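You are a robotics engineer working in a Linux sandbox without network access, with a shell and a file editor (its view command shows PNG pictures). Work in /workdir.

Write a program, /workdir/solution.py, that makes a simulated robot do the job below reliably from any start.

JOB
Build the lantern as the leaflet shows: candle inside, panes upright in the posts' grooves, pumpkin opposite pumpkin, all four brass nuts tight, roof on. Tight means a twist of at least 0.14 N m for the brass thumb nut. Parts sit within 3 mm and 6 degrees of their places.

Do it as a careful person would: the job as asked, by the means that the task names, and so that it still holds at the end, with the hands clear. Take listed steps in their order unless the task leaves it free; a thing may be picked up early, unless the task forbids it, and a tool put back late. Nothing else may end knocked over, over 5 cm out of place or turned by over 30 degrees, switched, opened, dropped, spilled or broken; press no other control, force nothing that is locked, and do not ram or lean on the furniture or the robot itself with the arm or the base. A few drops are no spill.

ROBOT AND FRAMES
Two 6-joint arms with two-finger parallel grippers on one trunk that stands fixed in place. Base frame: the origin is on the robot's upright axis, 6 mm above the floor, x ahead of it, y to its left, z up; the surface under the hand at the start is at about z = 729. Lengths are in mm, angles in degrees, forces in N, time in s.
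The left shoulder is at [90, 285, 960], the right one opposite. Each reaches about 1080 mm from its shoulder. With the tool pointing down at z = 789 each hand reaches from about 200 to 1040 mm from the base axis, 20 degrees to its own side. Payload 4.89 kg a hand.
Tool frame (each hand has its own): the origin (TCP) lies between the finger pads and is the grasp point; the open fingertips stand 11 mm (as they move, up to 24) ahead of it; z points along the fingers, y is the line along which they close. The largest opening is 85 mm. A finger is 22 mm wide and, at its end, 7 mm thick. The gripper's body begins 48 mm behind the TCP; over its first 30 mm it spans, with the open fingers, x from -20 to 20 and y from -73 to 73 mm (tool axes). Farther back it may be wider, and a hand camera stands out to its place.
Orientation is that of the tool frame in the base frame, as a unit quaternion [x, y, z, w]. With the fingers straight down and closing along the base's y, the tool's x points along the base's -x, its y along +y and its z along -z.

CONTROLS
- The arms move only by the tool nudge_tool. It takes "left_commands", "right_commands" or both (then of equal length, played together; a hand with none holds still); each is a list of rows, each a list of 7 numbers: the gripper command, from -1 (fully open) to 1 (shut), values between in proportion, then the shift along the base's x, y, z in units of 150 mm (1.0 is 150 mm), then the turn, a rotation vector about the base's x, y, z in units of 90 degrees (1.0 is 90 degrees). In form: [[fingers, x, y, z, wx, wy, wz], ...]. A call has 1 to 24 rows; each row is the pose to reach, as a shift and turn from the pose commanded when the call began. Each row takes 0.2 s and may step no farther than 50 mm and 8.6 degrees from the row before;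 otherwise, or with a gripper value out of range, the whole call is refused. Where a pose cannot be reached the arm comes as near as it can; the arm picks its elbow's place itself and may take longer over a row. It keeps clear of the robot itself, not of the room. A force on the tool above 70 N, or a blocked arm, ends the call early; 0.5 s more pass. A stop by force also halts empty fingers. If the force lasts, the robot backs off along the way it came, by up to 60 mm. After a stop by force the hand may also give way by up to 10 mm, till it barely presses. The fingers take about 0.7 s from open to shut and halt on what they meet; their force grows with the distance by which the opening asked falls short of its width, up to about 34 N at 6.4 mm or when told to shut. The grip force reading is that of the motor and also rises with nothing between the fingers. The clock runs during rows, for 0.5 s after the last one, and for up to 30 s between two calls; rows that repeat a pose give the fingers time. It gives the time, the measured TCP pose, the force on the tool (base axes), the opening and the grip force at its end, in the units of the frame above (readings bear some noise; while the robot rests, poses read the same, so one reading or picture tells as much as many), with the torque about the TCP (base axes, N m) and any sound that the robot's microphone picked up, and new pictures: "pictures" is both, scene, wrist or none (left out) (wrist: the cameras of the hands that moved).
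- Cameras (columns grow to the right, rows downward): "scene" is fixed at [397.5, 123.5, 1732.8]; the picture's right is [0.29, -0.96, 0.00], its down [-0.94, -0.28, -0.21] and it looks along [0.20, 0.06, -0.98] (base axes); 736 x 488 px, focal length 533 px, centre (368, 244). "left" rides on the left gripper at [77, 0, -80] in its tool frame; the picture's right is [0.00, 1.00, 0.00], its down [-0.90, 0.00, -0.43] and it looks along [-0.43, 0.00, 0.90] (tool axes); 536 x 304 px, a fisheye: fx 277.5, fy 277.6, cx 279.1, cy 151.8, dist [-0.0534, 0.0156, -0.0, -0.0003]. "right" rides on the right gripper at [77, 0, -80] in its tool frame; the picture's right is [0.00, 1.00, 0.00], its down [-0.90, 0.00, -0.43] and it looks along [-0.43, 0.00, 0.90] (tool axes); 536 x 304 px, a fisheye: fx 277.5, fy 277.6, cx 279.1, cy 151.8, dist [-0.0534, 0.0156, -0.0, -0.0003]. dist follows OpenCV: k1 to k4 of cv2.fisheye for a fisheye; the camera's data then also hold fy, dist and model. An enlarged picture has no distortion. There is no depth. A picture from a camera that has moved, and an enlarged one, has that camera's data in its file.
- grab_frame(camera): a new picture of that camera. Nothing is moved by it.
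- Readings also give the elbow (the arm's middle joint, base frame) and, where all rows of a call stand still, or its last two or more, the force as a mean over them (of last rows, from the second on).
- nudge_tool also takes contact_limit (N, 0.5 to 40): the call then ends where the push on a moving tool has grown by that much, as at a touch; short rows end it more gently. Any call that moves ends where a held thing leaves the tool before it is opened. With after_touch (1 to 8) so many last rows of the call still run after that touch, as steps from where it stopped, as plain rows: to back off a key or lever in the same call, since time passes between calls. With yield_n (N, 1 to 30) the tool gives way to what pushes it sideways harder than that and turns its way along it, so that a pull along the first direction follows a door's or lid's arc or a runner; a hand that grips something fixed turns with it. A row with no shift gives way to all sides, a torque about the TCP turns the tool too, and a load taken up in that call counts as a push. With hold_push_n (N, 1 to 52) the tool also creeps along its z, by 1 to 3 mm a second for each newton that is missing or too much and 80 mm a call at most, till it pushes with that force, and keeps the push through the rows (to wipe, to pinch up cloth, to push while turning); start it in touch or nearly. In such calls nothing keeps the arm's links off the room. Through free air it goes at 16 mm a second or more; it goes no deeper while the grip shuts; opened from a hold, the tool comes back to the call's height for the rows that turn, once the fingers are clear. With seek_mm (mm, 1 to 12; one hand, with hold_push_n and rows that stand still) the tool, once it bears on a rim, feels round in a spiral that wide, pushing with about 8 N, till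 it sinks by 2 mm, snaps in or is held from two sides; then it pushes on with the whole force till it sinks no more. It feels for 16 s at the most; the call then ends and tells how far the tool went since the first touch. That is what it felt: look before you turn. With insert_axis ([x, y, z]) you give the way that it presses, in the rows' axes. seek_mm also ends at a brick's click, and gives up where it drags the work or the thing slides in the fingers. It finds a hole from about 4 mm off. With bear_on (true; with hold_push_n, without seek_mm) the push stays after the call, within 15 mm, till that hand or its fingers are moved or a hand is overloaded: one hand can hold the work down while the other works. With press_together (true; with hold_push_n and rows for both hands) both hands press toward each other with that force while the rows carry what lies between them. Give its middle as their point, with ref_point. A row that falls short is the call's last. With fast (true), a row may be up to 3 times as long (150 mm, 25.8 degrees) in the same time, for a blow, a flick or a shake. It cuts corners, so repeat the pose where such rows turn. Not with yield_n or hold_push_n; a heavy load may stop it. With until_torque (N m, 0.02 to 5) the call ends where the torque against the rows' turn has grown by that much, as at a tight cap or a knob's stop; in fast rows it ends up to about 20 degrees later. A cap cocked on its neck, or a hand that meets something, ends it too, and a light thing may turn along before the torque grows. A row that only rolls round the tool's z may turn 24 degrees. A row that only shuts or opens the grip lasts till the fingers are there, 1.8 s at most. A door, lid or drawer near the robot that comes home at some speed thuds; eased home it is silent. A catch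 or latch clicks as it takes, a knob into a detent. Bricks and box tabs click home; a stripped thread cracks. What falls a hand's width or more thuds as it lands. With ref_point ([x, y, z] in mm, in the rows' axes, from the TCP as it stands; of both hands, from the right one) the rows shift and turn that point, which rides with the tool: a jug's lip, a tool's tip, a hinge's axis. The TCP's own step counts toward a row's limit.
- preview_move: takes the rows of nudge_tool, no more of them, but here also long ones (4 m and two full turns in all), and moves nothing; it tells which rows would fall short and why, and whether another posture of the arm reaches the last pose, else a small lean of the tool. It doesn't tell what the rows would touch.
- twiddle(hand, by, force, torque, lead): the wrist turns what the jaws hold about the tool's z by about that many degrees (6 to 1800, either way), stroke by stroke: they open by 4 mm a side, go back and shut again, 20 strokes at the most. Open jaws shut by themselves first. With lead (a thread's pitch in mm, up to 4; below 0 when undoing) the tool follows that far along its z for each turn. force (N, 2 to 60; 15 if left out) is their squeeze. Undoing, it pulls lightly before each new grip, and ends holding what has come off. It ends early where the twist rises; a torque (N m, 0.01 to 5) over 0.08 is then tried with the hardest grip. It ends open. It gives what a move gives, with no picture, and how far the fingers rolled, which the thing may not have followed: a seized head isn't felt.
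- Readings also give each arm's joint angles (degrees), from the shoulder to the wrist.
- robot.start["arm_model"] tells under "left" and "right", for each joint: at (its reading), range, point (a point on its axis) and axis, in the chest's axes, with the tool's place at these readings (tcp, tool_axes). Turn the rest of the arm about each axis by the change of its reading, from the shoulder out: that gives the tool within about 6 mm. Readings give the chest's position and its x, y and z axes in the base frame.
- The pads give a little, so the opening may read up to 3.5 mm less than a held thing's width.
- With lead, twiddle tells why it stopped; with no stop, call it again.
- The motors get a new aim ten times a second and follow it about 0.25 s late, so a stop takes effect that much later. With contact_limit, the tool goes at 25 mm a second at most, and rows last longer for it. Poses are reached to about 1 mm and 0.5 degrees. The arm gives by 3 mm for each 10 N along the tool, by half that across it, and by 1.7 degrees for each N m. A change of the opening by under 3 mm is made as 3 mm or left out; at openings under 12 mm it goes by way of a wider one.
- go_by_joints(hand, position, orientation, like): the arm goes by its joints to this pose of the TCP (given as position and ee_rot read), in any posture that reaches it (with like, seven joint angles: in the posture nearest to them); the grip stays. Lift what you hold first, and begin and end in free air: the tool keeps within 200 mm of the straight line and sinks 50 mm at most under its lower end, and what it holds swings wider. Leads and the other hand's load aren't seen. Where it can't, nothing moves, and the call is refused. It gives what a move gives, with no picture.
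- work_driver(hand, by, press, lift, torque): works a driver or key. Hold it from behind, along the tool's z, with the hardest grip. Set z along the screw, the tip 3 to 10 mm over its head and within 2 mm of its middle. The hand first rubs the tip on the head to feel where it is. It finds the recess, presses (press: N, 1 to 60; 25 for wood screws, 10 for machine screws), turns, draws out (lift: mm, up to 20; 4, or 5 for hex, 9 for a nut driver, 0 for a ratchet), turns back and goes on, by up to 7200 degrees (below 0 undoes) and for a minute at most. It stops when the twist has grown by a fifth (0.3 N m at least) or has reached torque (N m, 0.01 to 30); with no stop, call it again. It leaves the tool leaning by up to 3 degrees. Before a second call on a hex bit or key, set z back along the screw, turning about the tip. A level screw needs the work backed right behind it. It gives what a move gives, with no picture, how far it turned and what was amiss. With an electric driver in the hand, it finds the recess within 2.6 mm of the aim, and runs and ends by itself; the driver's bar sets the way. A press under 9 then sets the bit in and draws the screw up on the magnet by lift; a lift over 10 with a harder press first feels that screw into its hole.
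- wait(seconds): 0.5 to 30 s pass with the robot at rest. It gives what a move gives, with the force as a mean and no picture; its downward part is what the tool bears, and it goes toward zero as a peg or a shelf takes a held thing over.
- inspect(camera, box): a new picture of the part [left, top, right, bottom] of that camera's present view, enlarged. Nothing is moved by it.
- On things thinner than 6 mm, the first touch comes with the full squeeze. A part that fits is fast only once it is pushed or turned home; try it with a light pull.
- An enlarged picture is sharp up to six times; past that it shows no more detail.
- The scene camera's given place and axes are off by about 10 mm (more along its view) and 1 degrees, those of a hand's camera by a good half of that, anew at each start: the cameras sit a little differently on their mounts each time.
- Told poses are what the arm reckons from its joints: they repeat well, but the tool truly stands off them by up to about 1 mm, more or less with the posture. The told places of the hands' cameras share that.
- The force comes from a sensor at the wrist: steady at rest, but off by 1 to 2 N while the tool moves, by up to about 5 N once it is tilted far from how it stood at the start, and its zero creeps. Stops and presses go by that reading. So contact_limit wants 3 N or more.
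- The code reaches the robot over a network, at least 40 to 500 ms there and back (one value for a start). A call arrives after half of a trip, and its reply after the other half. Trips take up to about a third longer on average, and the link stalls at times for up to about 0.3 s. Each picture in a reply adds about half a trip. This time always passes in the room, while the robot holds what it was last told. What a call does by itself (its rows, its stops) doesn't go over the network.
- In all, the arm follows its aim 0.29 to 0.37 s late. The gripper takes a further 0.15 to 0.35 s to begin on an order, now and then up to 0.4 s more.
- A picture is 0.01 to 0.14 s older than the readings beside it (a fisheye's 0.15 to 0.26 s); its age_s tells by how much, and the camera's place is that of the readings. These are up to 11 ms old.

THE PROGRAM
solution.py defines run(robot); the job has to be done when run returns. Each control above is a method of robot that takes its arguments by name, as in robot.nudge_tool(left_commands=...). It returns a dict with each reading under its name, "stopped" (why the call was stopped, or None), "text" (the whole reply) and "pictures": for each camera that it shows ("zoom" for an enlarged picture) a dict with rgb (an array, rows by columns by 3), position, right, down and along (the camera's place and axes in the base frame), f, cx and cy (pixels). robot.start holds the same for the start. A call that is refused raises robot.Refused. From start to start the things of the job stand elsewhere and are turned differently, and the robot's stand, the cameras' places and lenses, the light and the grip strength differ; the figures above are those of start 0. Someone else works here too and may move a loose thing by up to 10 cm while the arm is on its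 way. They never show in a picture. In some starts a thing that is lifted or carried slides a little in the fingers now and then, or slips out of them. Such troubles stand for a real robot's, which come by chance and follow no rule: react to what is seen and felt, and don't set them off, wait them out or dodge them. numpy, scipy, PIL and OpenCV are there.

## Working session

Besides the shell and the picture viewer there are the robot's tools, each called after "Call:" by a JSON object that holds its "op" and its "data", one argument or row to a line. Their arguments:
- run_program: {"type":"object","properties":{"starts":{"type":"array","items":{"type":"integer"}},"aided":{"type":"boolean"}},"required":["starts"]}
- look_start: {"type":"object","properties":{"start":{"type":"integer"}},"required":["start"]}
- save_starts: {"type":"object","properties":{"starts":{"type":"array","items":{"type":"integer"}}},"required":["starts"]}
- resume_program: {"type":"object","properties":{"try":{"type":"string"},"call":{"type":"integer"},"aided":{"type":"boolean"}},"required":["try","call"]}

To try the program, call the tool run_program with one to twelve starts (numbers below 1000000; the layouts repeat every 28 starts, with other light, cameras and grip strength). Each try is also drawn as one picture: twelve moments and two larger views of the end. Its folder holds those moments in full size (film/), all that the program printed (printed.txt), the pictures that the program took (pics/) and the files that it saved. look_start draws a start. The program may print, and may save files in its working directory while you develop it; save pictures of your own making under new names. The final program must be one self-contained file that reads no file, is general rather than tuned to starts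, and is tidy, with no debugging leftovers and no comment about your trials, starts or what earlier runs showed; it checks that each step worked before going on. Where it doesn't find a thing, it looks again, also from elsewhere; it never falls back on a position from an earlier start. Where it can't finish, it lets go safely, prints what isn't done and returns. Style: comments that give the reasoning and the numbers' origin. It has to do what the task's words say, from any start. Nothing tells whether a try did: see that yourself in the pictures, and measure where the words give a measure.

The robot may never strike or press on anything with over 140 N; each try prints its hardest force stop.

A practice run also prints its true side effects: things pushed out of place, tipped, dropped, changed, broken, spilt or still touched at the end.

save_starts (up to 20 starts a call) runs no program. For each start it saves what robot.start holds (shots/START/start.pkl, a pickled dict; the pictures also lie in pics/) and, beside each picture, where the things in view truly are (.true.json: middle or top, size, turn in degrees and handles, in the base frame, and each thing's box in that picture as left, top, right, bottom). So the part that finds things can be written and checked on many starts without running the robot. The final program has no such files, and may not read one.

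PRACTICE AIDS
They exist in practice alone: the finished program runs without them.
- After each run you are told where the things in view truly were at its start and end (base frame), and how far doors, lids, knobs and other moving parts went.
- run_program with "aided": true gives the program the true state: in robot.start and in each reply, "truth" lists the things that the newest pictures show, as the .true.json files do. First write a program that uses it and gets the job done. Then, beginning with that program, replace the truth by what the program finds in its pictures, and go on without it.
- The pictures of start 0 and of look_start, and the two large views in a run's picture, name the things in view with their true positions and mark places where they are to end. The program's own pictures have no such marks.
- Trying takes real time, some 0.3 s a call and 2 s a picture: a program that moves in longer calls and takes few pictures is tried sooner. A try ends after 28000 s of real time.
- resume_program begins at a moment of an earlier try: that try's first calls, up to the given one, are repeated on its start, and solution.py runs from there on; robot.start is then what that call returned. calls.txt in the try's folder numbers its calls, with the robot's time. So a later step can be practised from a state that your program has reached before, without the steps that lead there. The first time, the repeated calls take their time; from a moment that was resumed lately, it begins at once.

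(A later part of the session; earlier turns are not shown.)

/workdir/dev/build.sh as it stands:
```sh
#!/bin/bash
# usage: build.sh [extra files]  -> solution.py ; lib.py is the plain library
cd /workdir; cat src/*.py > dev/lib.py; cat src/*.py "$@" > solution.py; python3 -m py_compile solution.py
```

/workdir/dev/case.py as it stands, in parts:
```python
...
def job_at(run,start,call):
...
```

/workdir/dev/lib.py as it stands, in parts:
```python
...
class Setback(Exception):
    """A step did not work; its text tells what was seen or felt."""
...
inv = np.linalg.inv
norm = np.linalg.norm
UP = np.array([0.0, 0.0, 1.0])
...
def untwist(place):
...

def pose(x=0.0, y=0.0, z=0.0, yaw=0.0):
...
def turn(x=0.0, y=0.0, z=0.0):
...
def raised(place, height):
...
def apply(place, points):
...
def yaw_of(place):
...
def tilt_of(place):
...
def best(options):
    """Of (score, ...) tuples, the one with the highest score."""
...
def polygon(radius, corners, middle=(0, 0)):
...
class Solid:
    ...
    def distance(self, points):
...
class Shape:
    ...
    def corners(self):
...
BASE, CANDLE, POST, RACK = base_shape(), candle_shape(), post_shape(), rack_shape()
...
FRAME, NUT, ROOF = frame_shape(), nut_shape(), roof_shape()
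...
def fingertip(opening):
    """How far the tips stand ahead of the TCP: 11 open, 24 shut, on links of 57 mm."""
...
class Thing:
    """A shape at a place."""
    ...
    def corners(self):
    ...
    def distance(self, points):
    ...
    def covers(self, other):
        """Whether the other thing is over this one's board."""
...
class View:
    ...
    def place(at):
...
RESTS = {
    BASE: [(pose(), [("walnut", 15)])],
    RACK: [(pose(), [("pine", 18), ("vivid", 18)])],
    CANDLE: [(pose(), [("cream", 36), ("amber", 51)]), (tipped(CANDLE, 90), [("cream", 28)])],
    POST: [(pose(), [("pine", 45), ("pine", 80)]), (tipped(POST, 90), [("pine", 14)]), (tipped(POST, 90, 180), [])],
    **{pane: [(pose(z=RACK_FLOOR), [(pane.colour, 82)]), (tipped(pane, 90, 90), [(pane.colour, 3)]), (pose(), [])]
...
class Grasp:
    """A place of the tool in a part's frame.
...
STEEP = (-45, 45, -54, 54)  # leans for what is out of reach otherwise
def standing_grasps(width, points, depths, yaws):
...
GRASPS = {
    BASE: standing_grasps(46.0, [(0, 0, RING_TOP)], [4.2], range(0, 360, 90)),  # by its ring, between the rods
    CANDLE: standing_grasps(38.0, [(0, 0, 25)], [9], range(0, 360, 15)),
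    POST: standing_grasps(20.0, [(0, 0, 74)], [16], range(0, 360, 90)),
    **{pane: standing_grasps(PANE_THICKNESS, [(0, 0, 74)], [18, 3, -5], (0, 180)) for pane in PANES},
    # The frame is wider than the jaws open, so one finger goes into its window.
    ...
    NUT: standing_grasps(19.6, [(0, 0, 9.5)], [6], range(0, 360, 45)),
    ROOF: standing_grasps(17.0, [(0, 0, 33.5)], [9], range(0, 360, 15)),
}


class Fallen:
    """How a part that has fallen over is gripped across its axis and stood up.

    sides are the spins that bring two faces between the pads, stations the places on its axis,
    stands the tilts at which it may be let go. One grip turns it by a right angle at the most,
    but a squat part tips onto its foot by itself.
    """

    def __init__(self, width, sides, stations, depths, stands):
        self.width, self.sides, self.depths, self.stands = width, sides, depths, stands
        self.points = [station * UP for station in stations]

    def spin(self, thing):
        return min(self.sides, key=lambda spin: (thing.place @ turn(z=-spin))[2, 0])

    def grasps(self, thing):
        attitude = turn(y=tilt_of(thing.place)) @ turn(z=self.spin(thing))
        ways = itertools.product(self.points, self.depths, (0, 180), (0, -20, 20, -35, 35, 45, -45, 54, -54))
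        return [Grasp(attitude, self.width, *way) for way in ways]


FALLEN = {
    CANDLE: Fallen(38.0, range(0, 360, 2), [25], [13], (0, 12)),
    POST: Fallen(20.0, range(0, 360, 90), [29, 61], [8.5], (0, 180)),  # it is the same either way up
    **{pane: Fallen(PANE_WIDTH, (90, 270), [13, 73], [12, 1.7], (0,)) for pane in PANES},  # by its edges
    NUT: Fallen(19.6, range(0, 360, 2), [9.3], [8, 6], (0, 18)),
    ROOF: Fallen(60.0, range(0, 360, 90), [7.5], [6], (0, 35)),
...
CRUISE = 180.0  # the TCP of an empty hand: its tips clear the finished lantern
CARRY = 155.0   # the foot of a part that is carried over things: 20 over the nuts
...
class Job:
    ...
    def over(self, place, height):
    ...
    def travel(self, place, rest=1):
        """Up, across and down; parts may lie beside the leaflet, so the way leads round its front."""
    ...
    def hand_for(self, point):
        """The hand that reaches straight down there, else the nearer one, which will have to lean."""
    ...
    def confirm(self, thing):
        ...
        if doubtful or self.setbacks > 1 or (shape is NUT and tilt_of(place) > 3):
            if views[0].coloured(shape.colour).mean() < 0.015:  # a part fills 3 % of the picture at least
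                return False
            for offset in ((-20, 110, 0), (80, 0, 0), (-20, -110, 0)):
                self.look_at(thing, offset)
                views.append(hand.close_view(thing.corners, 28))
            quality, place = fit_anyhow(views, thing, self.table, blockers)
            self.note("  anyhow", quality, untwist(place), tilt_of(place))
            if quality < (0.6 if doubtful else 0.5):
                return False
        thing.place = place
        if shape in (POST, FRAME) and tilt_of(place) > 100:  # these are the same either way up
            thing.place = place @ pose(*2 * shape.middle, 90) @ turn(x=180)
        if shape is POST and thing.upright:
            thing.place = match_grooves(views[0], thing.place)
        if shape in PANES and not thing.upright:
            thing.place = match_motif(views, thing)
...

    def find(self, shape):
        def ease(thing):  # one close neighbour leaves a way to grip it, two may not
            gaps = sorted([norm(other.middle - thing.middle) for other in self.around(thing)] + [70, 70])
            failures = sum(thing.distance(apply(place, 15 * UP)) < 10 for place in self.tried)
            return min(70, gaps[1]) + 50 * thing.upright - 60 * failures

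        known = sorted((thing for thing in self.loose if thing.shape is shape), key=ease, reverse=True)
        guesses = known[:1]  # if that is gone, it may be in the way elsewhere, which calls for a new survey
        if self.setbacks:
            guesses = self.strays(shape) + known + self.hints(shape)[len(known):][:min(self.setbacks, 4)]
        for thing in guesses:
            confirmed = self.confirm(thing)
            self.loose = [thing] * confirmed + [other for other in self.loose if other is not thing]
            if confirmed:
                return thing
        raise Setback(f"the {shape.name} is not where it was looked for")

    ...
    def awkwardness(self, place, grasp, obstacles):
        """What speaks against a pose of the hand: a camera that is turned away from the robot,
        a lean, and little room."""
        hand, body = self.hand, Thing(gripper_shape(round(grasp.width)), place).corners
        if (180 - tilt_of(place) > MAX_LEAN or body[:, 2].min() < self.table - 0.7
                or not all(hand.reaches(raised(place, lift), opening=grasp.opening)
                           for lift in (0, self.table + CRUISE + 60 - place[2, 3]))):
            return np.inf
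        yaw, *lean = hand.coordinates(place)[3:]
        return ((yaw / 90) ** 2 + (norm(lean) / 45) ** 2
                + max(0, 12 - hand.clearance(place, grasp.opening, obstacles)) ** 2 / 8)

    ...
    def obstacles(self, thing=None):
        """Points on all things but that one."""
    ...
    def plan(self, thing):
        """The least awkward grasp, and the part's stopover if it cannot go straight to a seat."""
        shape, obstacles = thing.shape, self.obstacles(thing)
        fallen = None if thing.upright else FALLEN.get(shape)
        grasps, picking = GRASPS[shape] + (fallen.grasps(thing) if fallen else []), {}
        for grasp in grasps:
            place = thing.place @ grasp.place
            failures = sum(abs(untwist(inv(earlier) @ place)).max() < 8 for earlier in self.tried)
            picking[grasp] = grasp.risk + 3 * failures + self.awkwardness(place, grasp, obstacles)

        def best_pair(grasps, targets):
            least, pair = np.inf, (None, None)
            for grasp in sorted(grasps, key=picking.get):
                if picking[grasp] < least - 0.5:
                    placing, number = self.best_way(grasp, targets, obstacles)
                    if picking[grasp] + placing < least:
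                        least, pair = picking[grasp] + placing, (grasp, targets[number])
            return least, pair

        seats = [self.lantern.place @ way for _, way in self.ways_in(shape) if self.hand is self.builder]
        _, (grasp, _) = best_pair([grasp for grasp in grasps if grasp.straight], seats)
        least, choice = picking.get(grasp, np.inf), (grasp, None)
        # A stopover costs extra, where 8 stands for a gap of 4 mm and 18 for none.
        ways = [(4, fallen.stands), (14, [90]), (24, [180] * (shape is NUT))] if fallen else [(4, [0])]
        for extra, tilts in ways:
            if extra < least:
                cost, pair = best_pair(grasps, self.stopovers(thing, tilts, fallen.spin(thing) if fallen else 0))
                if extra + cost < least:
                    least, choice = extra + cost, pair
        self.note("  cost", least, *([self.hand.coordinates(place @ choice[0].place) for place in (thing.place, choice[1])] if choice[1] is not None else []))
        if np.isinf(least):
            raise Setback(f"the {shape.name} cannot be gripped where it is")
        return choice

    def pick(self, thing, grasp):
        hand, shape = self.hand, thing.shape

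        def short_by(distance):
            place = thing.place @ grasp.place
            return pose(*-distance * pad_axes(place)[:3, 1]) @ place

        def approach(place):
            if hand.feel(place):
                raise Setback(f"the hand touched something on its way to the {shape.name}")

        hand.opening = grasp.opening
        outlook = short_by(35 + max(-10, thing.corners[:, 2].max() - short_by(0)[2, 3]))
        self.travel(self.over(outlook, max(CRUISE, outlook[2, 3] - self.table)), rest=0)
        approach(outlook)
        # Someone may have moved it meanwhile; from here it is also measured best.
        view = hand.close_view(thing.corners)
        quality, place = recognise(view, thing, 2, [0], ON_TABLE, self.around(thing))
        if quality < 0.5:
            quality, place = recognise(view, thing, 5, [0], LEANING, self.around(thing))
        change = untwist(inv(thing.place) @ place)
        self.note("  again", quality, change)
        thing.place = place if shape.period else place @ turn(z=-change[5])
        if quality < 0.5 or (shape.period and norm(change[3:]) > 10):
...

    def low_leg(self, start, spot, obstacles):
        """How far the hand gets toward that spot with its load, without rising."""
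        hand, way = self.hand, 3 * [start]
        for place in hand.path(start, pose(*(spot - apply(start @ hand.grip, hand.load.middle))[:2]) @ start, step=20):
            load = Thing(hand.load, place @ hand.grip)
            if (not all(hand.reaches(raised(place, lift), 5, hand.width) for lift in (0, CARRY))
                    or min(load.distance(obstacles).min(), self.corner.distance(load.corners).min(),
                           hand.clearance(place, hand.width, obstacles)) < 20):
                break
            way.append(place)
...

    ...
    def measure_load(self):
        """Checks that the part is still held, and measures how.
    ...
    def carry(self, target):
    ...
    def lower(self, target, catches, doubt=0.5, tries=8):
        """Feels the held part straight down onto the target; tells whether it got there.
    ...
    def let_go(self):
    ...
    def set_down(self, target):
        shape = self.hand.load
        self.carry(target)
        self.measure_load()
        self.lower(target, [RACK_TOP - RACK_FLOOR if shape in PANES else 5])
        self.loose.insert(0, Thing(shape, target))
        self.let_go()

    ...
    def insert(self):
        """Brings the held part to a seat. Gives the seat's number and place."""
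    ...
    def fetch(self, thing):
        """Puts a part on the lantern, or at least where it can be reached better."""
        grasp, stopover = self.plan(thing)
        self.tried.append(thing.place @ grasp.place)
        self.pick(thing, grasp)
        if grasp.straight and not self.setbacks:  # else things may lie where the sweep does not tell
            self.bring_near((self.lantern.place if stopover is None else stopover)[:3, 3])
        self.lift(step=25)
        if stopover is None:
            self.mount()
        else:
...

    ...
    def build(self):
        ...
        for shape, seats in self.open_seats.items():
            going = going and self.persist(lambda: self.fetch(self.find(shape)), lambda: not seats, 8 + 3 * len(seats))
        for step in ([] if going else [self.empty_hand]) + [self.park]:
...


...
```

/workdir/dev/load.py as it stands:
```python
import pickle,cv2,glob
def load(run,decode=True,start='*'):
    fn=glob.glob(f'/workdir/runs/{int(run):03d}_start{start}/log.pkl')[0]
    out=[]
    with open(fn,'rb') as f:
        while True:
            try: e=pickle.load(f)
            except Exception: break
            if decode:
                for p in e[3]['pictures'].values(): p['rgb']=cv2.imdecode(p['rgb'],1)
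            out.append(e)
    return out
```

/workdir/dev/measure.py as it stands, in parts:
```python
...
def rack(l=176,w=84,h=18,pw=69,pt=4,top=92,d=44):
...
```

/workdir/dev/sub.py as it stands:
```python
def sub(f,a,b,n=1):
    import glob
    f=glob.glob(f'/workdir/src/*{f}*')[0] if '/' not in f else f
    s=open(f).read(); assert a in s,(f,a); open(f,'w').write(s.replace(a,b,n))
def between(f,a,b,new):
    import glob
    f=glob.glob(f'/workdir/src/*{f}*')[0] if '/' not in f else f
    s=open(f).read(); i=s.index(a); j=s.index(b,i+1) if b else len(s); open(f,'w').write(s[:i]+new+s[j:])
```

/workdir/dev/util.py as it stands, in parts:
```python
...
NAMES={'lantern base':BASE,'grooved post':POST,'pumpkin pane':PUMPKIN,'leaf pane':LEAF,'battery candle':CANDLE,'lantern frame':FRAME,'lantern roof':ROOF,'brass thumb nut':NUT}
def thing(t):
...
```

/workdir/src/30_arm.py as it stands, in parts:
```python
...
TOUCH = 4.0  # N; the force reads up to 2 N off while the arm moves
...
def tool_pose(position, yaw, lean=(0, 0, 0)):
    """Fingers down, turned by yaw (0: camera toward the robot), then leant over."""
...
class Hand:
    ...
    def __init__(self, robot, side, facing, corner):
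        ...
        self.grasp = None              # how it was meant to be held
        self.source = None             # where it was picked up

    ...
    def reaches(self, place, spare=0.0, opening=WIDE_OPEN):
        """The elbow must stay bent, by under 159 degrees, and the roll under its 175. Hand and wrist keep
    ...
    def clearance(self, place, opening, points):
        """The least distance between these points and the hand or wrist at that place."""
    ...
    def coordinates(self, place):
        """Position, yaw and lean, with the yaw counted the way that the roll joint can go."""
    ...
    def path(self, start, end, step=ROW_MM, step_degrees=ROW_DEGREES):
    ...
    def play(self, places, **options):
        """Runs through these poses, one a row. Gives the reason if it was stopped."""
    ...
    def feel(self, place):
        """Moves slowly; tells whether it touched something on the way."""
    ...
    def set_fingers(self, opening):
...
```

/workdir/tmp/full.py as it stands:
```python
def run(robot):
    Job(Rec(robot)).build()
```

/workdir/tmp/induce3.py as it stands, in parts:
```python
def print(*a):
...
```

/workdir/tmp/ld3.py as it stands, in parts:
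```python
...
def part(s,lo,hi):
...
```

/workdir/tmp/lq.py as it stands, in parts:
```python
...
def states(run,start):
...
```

View /workdir/runs/033_start108/film.png

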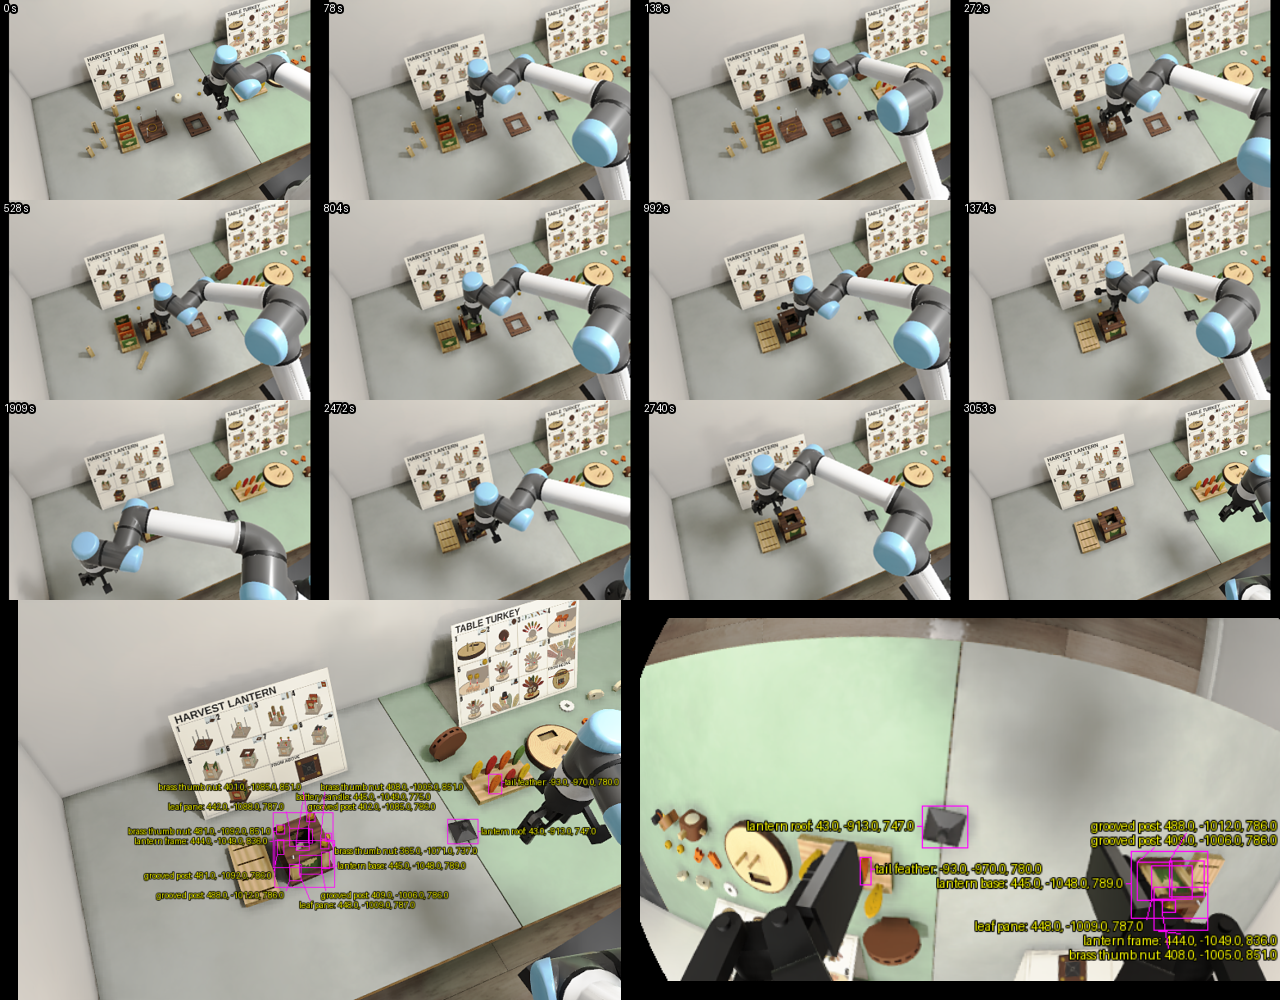

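```bash
cd /workdir; cat dev/drops.py | head -40; cat tmp/induce3.py; cat tmp/quick.py; grep -h " cost " runs/02[4-7]*/notes.txt runs/033*/notes.txt | awk '{print int($3/5)*5}' | sort -n | uniq -c | tr '\n' ';'; grep " cost " runs/02[4-7]*/notes.txt | awk '$3>22 {print $1,$3}' | tr '\n' ';' | sed 's/runs.//g; s/.notes.txt//g; s/_start/\//g'
```

```text
"""drops.py run [start]: what happened after each drop"""
import sys,subprocess,re
out=subprocess.run(['python3','/workdir/dev/digest.py',*sys.argv[1:]],capture_output=True,text=True); on=False
print(out.stderr,end='')
for l in out.stdout.split('\n'):
    if l.startswith('=='): print(l); on=False; continue
    l=re.sub(r'!!the [a-z ]*? is not where it was looked for\.','!nf',l).replace('!!dropped.','').replace('!!the ','!').replace(' leaflet',' lf').replace('left hand did not arrive: ','')
    if 'DROP' in l: on=True; print('*',l.split()[0],re.findall(r'(\w+)\?',l)[0],l[l.index('DROP'):]); continue
    if on or '!' in l: print('   ',re.sub(r' (candle|post|pumpkin|leaf|frame|nut|roof)\?',' ?',l)[:210])
    if ' ok' in l or (' sits' in l and '!' not in l) or 'GAVE' in l: on=False
def print(*a):
    _b.print('!!',*a,file=_notes,flush=True)
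    if not str(a[0]).startswith('Setback'): _b.print(*a)
_near,_persist,_add=Job.bring_near,Job.persist,Job.add_part
DROPS={(CANDLE,1),(POST,4),(POST,2),(PUMPKIN,2),(LEAF,1),(FRAME,1),(NUT,3),(NUT,1),(ROOF,1)}
def nudge_tool(s,**kw):
    key=[k for k in kw if k.endswith('commands')][0]; rows=kw[key]; n=s.fuse
    if n is not None and n<len(rows)+4:
        s.fuse=None; hand=s.job.hand; k=max(0,n-4); rows=rows[:k+3] if n>=4 else [[1,0,0,0,0,0,0]]
        rows=[list(r) for r in (rows+3*rows[-1:])[:min(24,k+4)]]
        for r in rows[k:]: r[0]=1-2*min(85,hand.grasp.opening+4)/85
        hand.reading=Rec.__getattr__(s,'nudge_tool')(**{key:rows}); hand.aim=hand.tool; hand.set_fingers(0)
        s.job.note('DROP',float(norm((hand.aim-hand.source)[:2,3])),float((hand.aim@hand.grip)[2,3]-s.job.table)); raise Setback('dropped')
    if n is not None: s.fuse-=len(rows)+4
    return Rec.__getattr__(s,'nudge_tool')(**kw)
Rec.nudge_tool,Rec.fuse=nudge_tool,None
def bring_near(job,goal):
    hand=job.hand; shape=hand.load; seen=job.__dict__.setdefault('_dropped',set()); key=(shape,len(job.open_seats[shape]))
    if key in DROPS-seen:
        seen.add(key); job.robot.job=job; job.robot.fuse=int(np.random.default_rng(int(abs(hand.source[1,3])*100)).integers(0,18))
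    _near(job,goal)
class GiveUp(Exception): pass
def add_part(job,shape):
    if job.setbacks>5: raise GiveUp
    _add(job,shape)
def persist(job,*a):
    try: _persist(job,*a)
    except GiveUp: job.setbacks=0; job.note('GAVE UP')
    return True
Job.bring_near,Job.persist,Job.add_part=bring_near,persist,add_part
_screw,_check=Job.screw_down,Job.check
def screw_down(job):
    hand=job.hand; nut=(hand.tool@hand.grip)[:3,3]
    hand.go(*[pose(*nut,-angle)@pose(*-nut)@hand.aim for angle in (20,40,60)]); return 1
def check(job,shape,seat):
    return _check(job,shape,raised(seat,4.6) if shape is NUT else seat)
Job.screw_down,Job.check=screw_down,check
    697 0;     66 5;     14 10;      9 15;      4 20;      3 30;      7 40;     10 45;      2 50;      4 55;      1 60;      2 65;      4 70;      1 105;025/69:1143 34.73;025/69:1190 40.86;025/69:1230 47.34;025/70:402 34.19;025/70:500 30.12;025/70:918 inf;025/70:957 inf;025/70:990 inf;025/70:1029 inf;025/70:1062 inf;025/72:581 56.81;025/72:625 58.60;025/72:669 50.70;025/72:709 45.83;025/72:755 42.79;025/72:795 54.21;025/73:574 44.57;025/73:618 47.62;025/73:656 46.56;025/73:700 45.32;025/73:738 47.42;026/74:590 inf;026/74:629 inf;026/74:678 inf;026/74:717 inf;026/74:1331 109.60;026/74:1373 43.73;026/74:1409 56.98;026/74:1451 inf;026/74:1484 48.81;026/75:439 inf;026/75:488 inf;026/75:543 inf;026/75:592 inf;026/75:647 inf;026/75:696 inf;026/76:586 43.41;026/76:638 42.15;026/76:676 47.94;026/76:720 40.98;026/76:758 48.41;026/77:845 inf;026/77:950 inf;026/77:983 inf;026/77:1085 inf;026/77:1494 59.19;026/77:1538 48.99;
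```

```bash
cd /workdir && python tmp/slips.py 33; cat > tmp/sliptime.py <<'E'
import sys,re; sys.path.insert(0,'dev')
from util import *
for d in sorted(sum((glob.glob(f'runs/{int(r):03d}_start*') for r in sys.argv[1:]),[])):
    run,s=re.findall(r'\d+',d)
    if 'left the tool' not in open(d+'/printed.txt').read(): continue
    L=load(int(run),False,s)
    for n,name,kw,r,_ in L:
        if 'left the tool' in (r.get('stopped') or ''):
            h='right' if 'right_commands' in kw else 'left'; p=np.array(r[h+'_position'])
            T={}
            for m in L[max(1,n-40):n+30]:
                t=m[3].get('truth') or []; t=t['things'] if isinstance(t,dict) else t
                for x in t:
                    if x['name'] in NAMES: T.setdefault((x['name'],tuple(x['centre'])),[m[0],x])
            base=[np.array(x['centre']) for _,x in T.values() if x['name']=='lantern base'][-1]
            print(run,s,n,'tool-base',(p-base).round())
E
python tmp/sliptime.py 27 33
```

```text
033 108 111 w 20.1 from source 281 up 154 
033 108 148 w 20.1 from source 0 up 128 
033 108 603 w 19.7 from source 0 up 45 
033 108 900 w 19.7 from source 276 up 156 
033 80 310 w 20.1 from source 97 up 44 
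027 84 276 tool-base [ -9. 239.  64.]
027 85 674 tool-base [-250. -333.  124.]
027 86 452 tool-base [-134.  -36.   11.]
027 87 554 tool-base [ -9. -87. 121.]
033 108 111 tool-base [182. 147. 176.]
033 108 148 tool-base [317. -10. 149.]
033 108 603 tool-base [   5. -146.   11.]
033 108 900 tool-base [-166.   60.  124.]
033 80 310 tool-base [178.  99.  64.]
```

```bash
cd /workdir && cat > tmp/mc.py <<'E'
import sys,time; sys.path.insert(0,'dev')
from case import *
rng=np.random.default_rng(int(sys.argv[2])); shape={'post':POST,'nut':NUT,'candle':CANDLE}[sys.argv[1]]
res=[]
for s in (78,79,81,82,83,84,85,86,87,88,89):
    S=states(27,s)
    ks=[k for k,st in S.items() if next((n for n,v in st['seats'].items() if v),None)==shape.name]
    for k in ks[:4]:
        job=job_at(27,s,k); job.hand=job.builder
        mine=[t for t in job.loose if t.shape is shape]
        if not mine: continue
        src=mine[rng.integers(len(mine))]; job.loose.remove(src); O=job.obstacles()
        for _ in range(3):
            p=src.middle+rng.uniform(-.5,1)**1*(job.lantern.middle-src.middle) if rng.random()<.6 else src.middle
            p=p[:2]+rng.normal(0,40,2); rest=RESTS[shape][rng.integers(1,len(RESTS[shape]))][0]
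            t=Thing(shape,pose(*p,job.table,rng.uniform(0,360))@rest); d=rng.normal(size=2); d/=norm(d); n=0
            while t.distance(O).min()<0 or job.corner.distance(t.corners).min()<-6 or job.lantern.covers(t) or job.rack.covers(t):
                if job.corner.distance(t.corners).min()<-6: d=-job.corner.place[:2,0]
                t.place=pose(*3*d)@t.place; n+=1
            if n: t.place=pose(*rng.exponential(15)*d)@t.place
            if t.distance(O).min()<0: continue
            job.hand=job.hand_for(t.middle); f=FALLEN[shape]
            G=GRASPS[shape]+f.grasps(t)
            c=min(g.risk+job.awkwardness(t.place@g.place,g,O) for g in G)
            gaps=dict(lan=t.distance(job.lantern.skin).min(),rack=t.distance(job.rack.skin).min(),leaf=job.corner.distance(t.corners).min(),other=t.distance(O).min()+.1)
            near=min(gaps,key=gaps.get); res.append((c,near,gaps[near]))
print(len(res),'fail',np.mean([r[0]>21 for r in res]).round(2),[(round(min(c,999)),n,round(g)) for c,n,g in res if c>21])
E
(python tmp/mc.py nut 1 & python tmp/mc.py post 1; wait)
```

```text
128 fail 0.11 [(999, 'leaf', -4), (999, 'leaf', -5), (22, 'other', 4), (26, 'lan', 13), (26, 'rack', 2), (25, 'rack', 17), (999, 'leaf', 4), (22, 'rack', 1), (999, 'leaf', 83), (28, 'rack', 3), (999, 'leaf', 15), (28, 'rack', 3), (28, 'other', 8), (23, 'other', 23)]
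132 fail 0.14 [(65, 'lan', 2), (999, 'leaf', 2), (999, 'leaf', -5), (23, 'lan', 3), (46, 'lan', 5), (25, 'lan', 1), (24, 'rack', 8), (22, 'lan', 34), (26, 'rack', 3), (25, 'leaf', 11), (30, 'lan', 7), (90, 'lan', 15), (26, 'lan', 2), (29, 'lan', 2), (31, 'lan', 2), (34, 'lan', 5), (27, 'lan', 12), (33, 'lan', 3), (48, 'lan', 27)]
```

```bash
cd /workdir && cat > tmp/e4.py <<'E'
from sub import *
sub('40_','''    def find(self, shape):
''','''    def failures(self, thing):
        return sum(thing.distance(apply(place, 15 * UP)) < 10 for place in self.tried)

    def find(self, shape):
''')
sub('40_','''            failures = sum(thing.distance(apply(place, 15 * UP)) < 10 for place in self.tried)
            return min(70, gaps[1]) + 50 * thing.upright - 60 * failures
''','''            return min(70, gaps[1]) + 50 * thing.upright - 60 * self.failures(thing)
''')
sub('40_','if quality < (0.6 if doubtful else 0.5):','if quality < (0.6 if doubtful and self.setbacks < 2 else 0.5):')
sub('40_','''        """The least awkward grasp, and the part's stopover if it cannot go straight to a seat."""''','''        """The least awkward grasp, if any, and the part's stopover if it cannot go straight to a seat."""''')
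sub('40_','''            failures = sum(abs(untwist(inv(earlier) @ place)).max() < 8 for earlier in self.tried)
            picking[grasp] = grasp.risk + 3 * failures + self.awkwardness(place, grasp, obstacles)
''','''            repeats = sum(abs(untwist(inv(earlier) @ place)).max() < 8 for earlier in self.tried)
            picking[grasp] = grasp.risk + 3 * repeats + self.awkwardness(place, grasp, obstacles)
        if fallen and min(picking.values()) + 5 * self.failures(thing) > 18:
            return None, None
''')
sub('40_','''        a lean, and little room."""''','''        a lean, and little room: a gap of 4 mm counts 8, none at all 18."""''')
sub('40_','''        # A stopover costs extra, where 8 stands for a gap of 4 mm and 18 for none.
        ways = [(4, fallen.stands), (14, [90]), (24, [180] * (shape is NUT))] if fallen else [(4, [0])]''','''        # A stopover counts extra; the more so, the less it does to stand the part up.
        ways = [(4, fallen.stands), (14, [90]), (24, [tilt_of(thing.place)])] if fallen else [(4, [0])]''')
sub('40_','''        if np.isinf(least):
            raise Setback(f"the {shape.name} cannot be gripped where it is")
        return choice
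''','''        return choice

    def drag_out(self, thing):
        """Presses the shut fingers on a fallen part and draws it out of a place too tight for a grasp."""
        hand, obstacles, skin, ways = self.hand, self.obstacles(thing), thing.skin, []
        spots = thing.middle + 0.5 * (thing.corners[::1 + len(thing.corners) // 9] - thing.middle)
        for spot, yaw in itertools.product(spots, range(0, 360, 30)):
            top = skin[norm((skin - spot)[:, :2], axis=1) < 10, 2].max(initial=spot[2])
            place = tool_pose((*spot[:2], top + fingertip(0)), yaw)
            ways.append((-self.awkwardness(place, FINGERTIPS, obstacles), place))
        merit, place = best(ways)
        if thing.upright or np.isinf(merit):
            raise Setback(f"the {thing.shape.name} cannot be gripped where it is")
        pulls = [[pose(*distance * way) for distance in (10, 30, 60)] for way in polygon(1.0, 16)]
        pull = max(pulls, key=lambda shifts: sum(
            min(30, self.room(shift @ place, Thing(thing.shape, shift @ thing.place), obstacles)) for shift in shifts))[-1]
        self.note("  drag", merit, hand.coordinates(place), pull[:2, 3])
        hand.set_fingers(0)
        self.travel(self.over(place, CRUISE), rest=0)
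        hand.feel(raised(place, -10))
        hand.play(hand.path(hand.aim, pull @ raised(hand.aim, -1), step=3), contact_limit=3 * TOUCH)
        self.note("  dragged", hand.coordinates(hand.aim), hand.force)
        thing.place = pose(*(hand.aim - place)[:2, 3]) @ thing.place
        self.let_go()
''')
between('40_','    def low_leg','    def bring_near','''    def room(self, place, part, obstacles):
        """The least gap round the hand at that place and the part that it moves."""
        hand = self.hand
        if not all(hand.reaches(station, 5, hand.width) for station in (place, raised(place, CARRY))):
            return -np.inf
        return min(part.distance(obstacles).min(), self.corner.distance(part.corners).min(),
                   hand.clearance(place, hand.width, obstacles))

    def low_leg(self, start, spot, obstacles):
        """How far the hand gets toward that spot with its load, without rising."""
        hand, way = self.hand, 3 * [start]
        for place in hand.path(start, pose(*(spot - apply(start @ hand.grip, hand.load.middle))[:2]) @ start, step=20):
            if self.room(place, Thing(hand.load, place @ hand.grip), obstacles) < 20:
                break
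            way.append(place)
        return way[-3]  # 40 mm short of what hinders it, to leave room for picking it up

''')
sub('40_','''        shape = self.hand.load
        self.carry(target)
        self.measure_load()
        self.lower(target, [RACK''','''        shape = self.hand.load
        self.carry(target)
        self.hand.source = target
        self.measure_load()
        self.lower(target, [RACK''')
sub('30_','# where it was picked up','# where it can be put back')
sub('40_','8 + 3 * len(seats)','10 + 4 * len(seats)')
sub('35_','''    but a squat part tips onto its foot by itself.
''','''    but a squat part tips onto its foot by itself. One that is nearly a ball can also be taken askew.
''')
sub('35_','''    def __init__(self, width, sides, stations, depths, stands):
        self.width, self.sides, self.depths, self.stands = width, sides, depths, stands
''','''    def __init__(self, width, sides, stations, depths, stands, ball=False):
        self.sides, self.depths, self.stands = sides, depths, stands
        self.widths = {yaw: width + 1.4 * bool(yaw % 180) for yaw in range(0, 360, 30 if ball else 180)}
''')
sub('35_','''        ways = itertools.product(self.points, self.depths, (0, 180), (0, -20, 20, -35, 35, 45, -45, 54, -54))
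        return [Grasp(attitude, self.width, *way) for way in ways]''','''        ways = itertools.product(self.points, self.depths, self.widths, (0, -20, 20, -35, 35, *STEEP))
        return [Grasp(attitude, self.widths[yaw], point, depth, yaw, lean, risk=6 * bool(yaw % 180))
                for point, depth, yaw, lean in ways]''')
sub('35_','[8, 6], (0, 18)),','[8, 6], (0, 18), ball=True),')
sub('35_','''    ROOF: standing_grasps(17.0, [(0, 0, 33.5)], [9], range(0, 360, 15)),
}
''','''    ROOF: standing_grasps(17.0, [(0, 0, 33.5)], [9], range(0, 360, 15)),
}
FINGERTIPS = Grasp(pose(), 0, (0, 0, 0), 0, 0, 0)
''')
sub('40_','''        hand.set_fingers(0)
        self.travel(self.over(place, CRUISE), rest=0)
''','''        self.travel(self.over(place, CRUISE), rest=0)
''')
sub('40_','''        pulls = [[''','''        hand.set_fingers(0)
        pulls = [[''')
E
PYTHONPATH=dev python tmp/e4.py && dev/build.sh && (python tmp/mc.py nut 1 & python tmp/mc.py nut 2; wait)
```

```text
131 fail 0.04 [(23, 'rack', 5), (26, 'other', 3), (999, 'lan', 239), (30, 'other', 2), (24, 'lan', 2)]
132 fail 0.02 [(36, 'lan', 5), (26, 'rack', 3)]
```

```bash
cd /workdir && cat > tmp/e5.py <<'E'
from sub import *
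sub('40_','''        grasp, stopover = self.plan(thing)
''','''        grasp, stopover = self.plan(thing)
        if not grasp:
            self.drag_out(thing)
            return
''')
E
PYTHONPATH=dev python tmp/e5.py && cat > tmp/induce4.py <<'E'
def print(*a):
    _b.print('!!',*a,file=_notes,flush=True)
    if not str(a[0]).startswith('Setback'): _b.print(*a)
_mount,_persist,_find=Job.mount,Job.persist,Job.find
DROPS={(POST,4),(POST,3),(POST,2),(POST,1),(NUT,4),(NUT,3),(NUT,2),(NUT,1)}
def mount(job):
    hand=job.hand; shape=hand.load; seen=job.__dict__.setdefault('_dropped',set()); key=(shape,len(job.open_seats[shape]))
    if key not in DROPS-seen: return _mount(job)
    seen.add(key); rng=np.random.default_rng(int(abs(hand.source[1,3])*100))
    for _ in range(50):
        p=apply(job.lantern.place@turn(z=90*rng.integers(4)),[rng.uniform(66,90),rng.uniform(-50,50),0])
        if job.rack.distance([*p[:2],job.table+10])>(12 if shape is POST else -15): break
    job.carry(pose(*p,yaw_of(hand.aim@hand.grip))@turn(*rng.normal(0,4,2)))
    hand.set_fingers(40); hand.set_fingers(0); job.note('DROP',0.,155.); raise Setback('dropped')
class GiveUp(Exception): pass
def find(job,shape):
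    if job.setbacks>7: raise GiveUp
    fallen=[t for t in job.loose if t.shape is shape and norm((t.middle-job.lantern.middle)[:2])<160]
    return _find(job,shape)
def persist(job,task,done,n):
    try: _persist(job,task,done,n+12)
    except GiveUp: job.setbacks=0; job.note('GAVE UP')
    return True
Job.mount,Job.persist,Job.find=mount,persist,find
E
dev/build.sh dev/rec.py dev/hooks.py tmp/quick.py tmp/induce4.py tmp/full.py
```

```text
(no output)
```

Call:
{"op": "run_program", "data": {
  "starts": [90,91,92,93],
  "aided": true
}}

```text
start 90: the program ran to its end; ended at 1460 s after 909 calls; force stops 0; side effects: none; picture: runs/034_start90/film.png
truly, at the start (base frame, mm): lantern base middle [478.0, -160.0, 787.0], turned -166.0 degrees; grooved post middle [661.0, 271.0, 770.0], turned -62.0 degrees; grooved post middle [628.0, 438.0, 770.0], turned -20.0 degrees; grooved post middle [710.0, 304.0, 770.0], turned -110.0 degrees; grooved post middle [582.0, 434.0, 770.0], turned 157.0 degrees; pumpkin pane middle [573.0, 148.0, 774.0], turned -62.0 degrees; leaf pane middle [534.0, 127.0, 774.0], turned -62.0 degrees; pumpkin pane middle [611.0, 169.0, 774.0], turned -62.0 degrees; leaf pane middle [650.0, 190.0, 774.0], turned -62.0 degrees; battery candle middle [597.0, -202.0, 756.0], turned -130.0 degrees; lantern frame middle [448.0, -323.0, 730.0], turned 179.0 degrees; lantern roof middle [685.0, -164.0, 746.0], turned -34.0 degrees; brass thumb nut middle [874.0, -182.0, 735.0], turned 104.0 degrees; brass thumb nut middle [757.0, -251.0, 735.0], turned 111.0 degrees; brass thumb nut middle [722.0, -13.0, 735.0], turned 32.0 degrees; brass thumb nut middle [593.0, -56.0, 735.0], turned -149.0 degrees
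truly, at the end (base frame, mm): lantern base middle [477.0, -161.0, 787.0], turned -166.0 degrees; grooved post middle [429.0, -132.0, 785.0], turned -76.0 degrees; grooved post middle [322.0, -247.0, 735.0], turned -21.0 degrees; grooved post middle [448.0, -209.0, 785.0], turned 104.0 degrees; grooved post middle [506.0, -112.0, 785.0], turned -166.0 degrees; pumpkin pane middle [573.0, 148.0, 774.0], turned -62.0 degrees; leaf pane middle [534.0, 127.0, 774.0], turned -62.0 degrees; pumpkin pane middle [611.0, 169.0, 774.0], turned -62.0 degrees; leaf pane middle [650.0, 190.0, 774.0], turned -62.0 degrees; battery candle middle [477.0, -161.0, 773.0], turned -148.0 degrees; lantern frame middle [448.0, -324.0, 730.0], turned 179.0 degrees; lantern roof middle [685.0, -164.0, 746.0], turned -34.0 degrees; brass thumb nut middle [874.0, -182.0, 735.0], turned 104.0 degrees; brass thumb nut middle [757.0, -251.0, 735.0], turned 111.0 degrees; brass thumb nut middle [722.0, -13.0, 735.0], turned 32.0 degrees; brass thumb nut middle [593.0, -56.0, 735.0], turned -149.0 degrees
Not done: 1 x post not fitted, 2 x pumpkin pane not fitted, 2 x leaf pane not fitted, 1 x frame not fitted, 4 x nut not fitted, 1 x roof not fitted.

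start 91: the program ran to its end; ended at 2115 s after 1167 calls; force stops 0; side effects: none; picture: runs/034_start91/film.png
truly, at the start (base frame, mm): lantern base middle [697.0, 231.0, 803.0], turned 127.0 degrees; grooved post middle [585.0, 447.0, 786.0], turned -110.0 degrees; grooved post middle [597.0, 528.0, 786.0], turned 31.0 degrees; grooved post middle [573.0, 396.0, 786.0], turned -109.0 degrees; grooved post middle [775.0, 546.0, 786.0], turned -176.0 degrees; pumpkin pane middle [690.0, 412.0, 790.0], turned -78.0 degrees; leaf pane middle [647.0, 403.0, 790.0], turned -78.0 degrees; pumpkin pane middle [733.0, 421.0, 790.0], turned -78.0 degrees; leaf pane middle [776.0, 430.0, 790.0], turned -78.0 degrees; battery candle middle [533.0, 207.0, 771.0], turned -125.0 degrees; lantern frame middle [637.0, 55.0, 746.0], turned -82.0 degrees; lantern roof middle [515.0, -96.0, 761.0], turned 123.0 degrees; brass thumb nut middle [417.0, 42.0, 750.0], turned -73.0 degrees; brass thumb nut middle [734.0, 100.0, 750.0], turned 112.0 degrees; brass thumb nut middle [743.0, 15.0, 750.0], turned 120.0 degrees; brass thumb nut middle [506.0, 12.0, 750.0], turned 174.0 degrees
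truly, at the end (base frame, mm): lantern base middle [696.0, 232.0, 803.0], turned 128.0 degrees; grooved post middle [751.0, 225.0, 800.0], turned 128.0 degrees; grooved post middle [689.0, 176.0, 800.0], turned 38.0 degrees; grooved post middle [640.0, 238.0, 800.0], turned -49.0 degrees; grooved post middle [702.0, 288.0, 800.0], turned -142.0 degrees; pumpkin pane middle [720.0, 201.0, 801.0], turned 38.0 degrees; leaf pane middle [727.0, 257.0, 801.0], turned 128.0 degrees; pumpkin pane middle [671.0, 263.0, 801.0], turned 38.0 degrees; leaf pane middle [665.0, 208.0, 801.0], turned -52.0 degrees; battery candle middle [696.0, 232.0, 789.0], turned -86.0 degrees; lantern frame middle [696.0, 232.0, 850.0], turned -52.0 degrees; lantern roof middle [696.0, 232.0, 870.0], turned 128.0 degrees; brass thumb nut middle [702.0, 288.0, 870.0], turned 1.0 degrees; brass thumb nut middle [689.0, 176.0, 870.0], turned 1.0 degrees; brass thumb nut middle [752.0, 225.0, 870.0], turned 1.0 degrees; brass thumb nut middle [640.0, 238.0, 870.0], turned 90.0 degrees
The lantern is built.

start 92: the program ran to its end; ended at 3706 s after 1912 calls; force stops 0; side effects: none; picture: runs/034_start92/film.png
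truly, at the start (base frame, mm): lantern base middle [704.0, 94.0, 803.0], turned 168.0 degrees; grooved post middle [559.0, 379.0, 786.0], turned -99.0 degrees; grooved post middle [525.0, 431.0, 786.0], turned -10.0 degrees; grooved post middle [653.0, 382.0, 786.0], turned -93.0 degrees; grooved post middle [712.0, 296.0, 786.0], turned 154.0 degrees; pumpkin pane middle [527.0, 261.0, 790.0], turned -78.0 degrees; leaf pane middle [484.0, 252.0, 790.0], turned -78.0 degrees; pumpkin pane middle [570.0, 270.0, 790.0], turned -78.0 degrees; leaf pane middle [613.0, 279.0, 790.0], turned -78.0 degrees; battery candle middle [717.0, -170.0, 771.0], turned -40.0 degrees; lantern frame middle [422.0, -52.0, 746.0], turned -38.0 degrees; lantern roof middle [608.0, -83.0, 761.0], turned 39.0 degrees; brass thumb nut middle [638.0, -1.0, 750.0], turned -52.0 degrees; brass thumb nut middle [745.0, -102.0, 750.0], turned -132.0 degrees; brass thumb nut middle [671.0, -229.0, 750.0], turned 55.0 degrees; brass thumb nut middle [519.0, -241.0, 750.0], turned 151.0 degrees
truly, at the end (base frame, mm): lantern base middle [703.0, 95.0, 803.0], turned 168.0 degrees; grooved post middle [656.0, 64.0, 800.0], turned -12.0 degrees; grooved post middle [751.0, 126.0, 800.0], turned 168.0 degrees; grooved post middle [672.0, 142.0, 800.0], turned -102.0 degrees; grooved post middle [734.0, 47.0, 800.0], turned 77.0 degrees; pumpkin pane middle [711.0, 134.0, 801.0], turned -12.0 degrees; leaf pane middle [664.0, 103.0, 801.0], turned 78.0 degrees; pumpkin pane middle [694.0, 55.0, 801.0], turned -12.0 degrees; lantern frame middle [704.0, 94.0, 850.0], turned -12.0 degrees; lantern roof middle [704.0, 95.0, 870.0], turned 78.0 degrees; brass thumb nut middle [673.0, 142.0,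 869.0], turned -140.0 degrees; brass thumb nut middle [656.0, 64.0, 869.0], turned 176.0 degrees; brass thumb nut middle [751.0, 126.0, 869.0], turned -5.0 degrees; brass thumb nut middle [734.0, 47.0, 869.0], turned 176.0 degrees; tail feather middle [533.0, -514.0, 794.0], turned -94.0 degrees; tail feather middle [537.0, -470.0, 794.0], turned -94.0 degrees
The lantern is built.

start 93: the program ran to its end; ended at 5281 s after 2062 calls; force stops 0; side effects: none; picture: runs/034_start93/film.png
truly, at the start (base frame, mm): lantern base middle [602.0, 155.0, 790.0], turned 94.0 degrees; grooved post middle [515.0, 404.0, 772.0], turned -105.0 degrees; grooved post middle [519.0, 467.0, 772.0], turned -12.0 degrees; grooved post middle [741.0, 408.0, 772.0], turned -103.0 degrees; grooved post middle [640.0, 415.0, 772.0], turned 138.0 degrees; pumpkin pane middle [599.0, 297.0, 776.0], turned -71.0 degrees; leaf pane middle [557.0, 283.0, 776.0], turned -71.0 degrees; pumpkin pane middle [640.0, 312.0, 776.0], turned -71.0 degrees; leaf pane middle [682.0, 326.0, 776.0], turned -71.0 degrees; battery candle middle [631.0, -164.0, 758.0], turned 154.0 degrees; lantern frame middle [512.0, -78.0, 732.0], turned -81.0 degrees; lantern roof middle [718.0, 58.0, 748.0], turned -2.0 degrees; brass thumb nut middle [461.0, 177.0, 737.0], turned 141.0 degrees; brass thumb nut middle [519.0, 67.0, 737.0], turned -108.0 degrees; brass thumb nut middle [672.0, -23.0, 737.0], turned 32.0 degrees; brass thumb nut middle [614.0, 53.0, 737.0], turned -82.0 degrees
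truly, at the end (base frame, mm): lantern base middle [601.0, 160.0, 790.0], turned 97.0 degrees; grooved post middle [556.0, 195.0, 787.0], turned -83.0 degrees; grooved post middle [646.0, 125.0, 787.0], turned -173.0 degrees; grooved post middle [566.0, 116.0, 787.0], turned 7.0 degrees; pumpkin pane middle [606.0, 120.0, 788.0], turned 7.0 degrees; pumpkin pane middle [595.0, 201.0, 788.0], turned 7.0 degrees; leaf pane middle [561.0, 155.0, 788.0], turned -82.0 degrees; lantern frame middle [601.0, 161.0, 837.0], turned -83.0 degrees; lantern roof middle [602.0, 161.0, 856.0], turned 7.0 degrees; brass thumb nut middle [646.0, 126.0, 856.0], turned 127.0 degrees; brass thumb nut middle [636.0, 205.0, 856.0], turned 60.0 degrees; brass thumb nut middle [644.0, 96.0, 737.0], turned -9.0 degrees; brass thumb nut middle [556.0, 195.0, 856.0], turned 150.0 degrees; tail feather middle [583.0, -452.0, 780.0], turned -87.0 degrees; tail feather middle [581.0, -408.0, 780.0], turned -87.0 degrees; tail feather middle [640.0, -471.0, 780.0], turned -87.0 degrees
Not done: 1 x nut not fitted.
```

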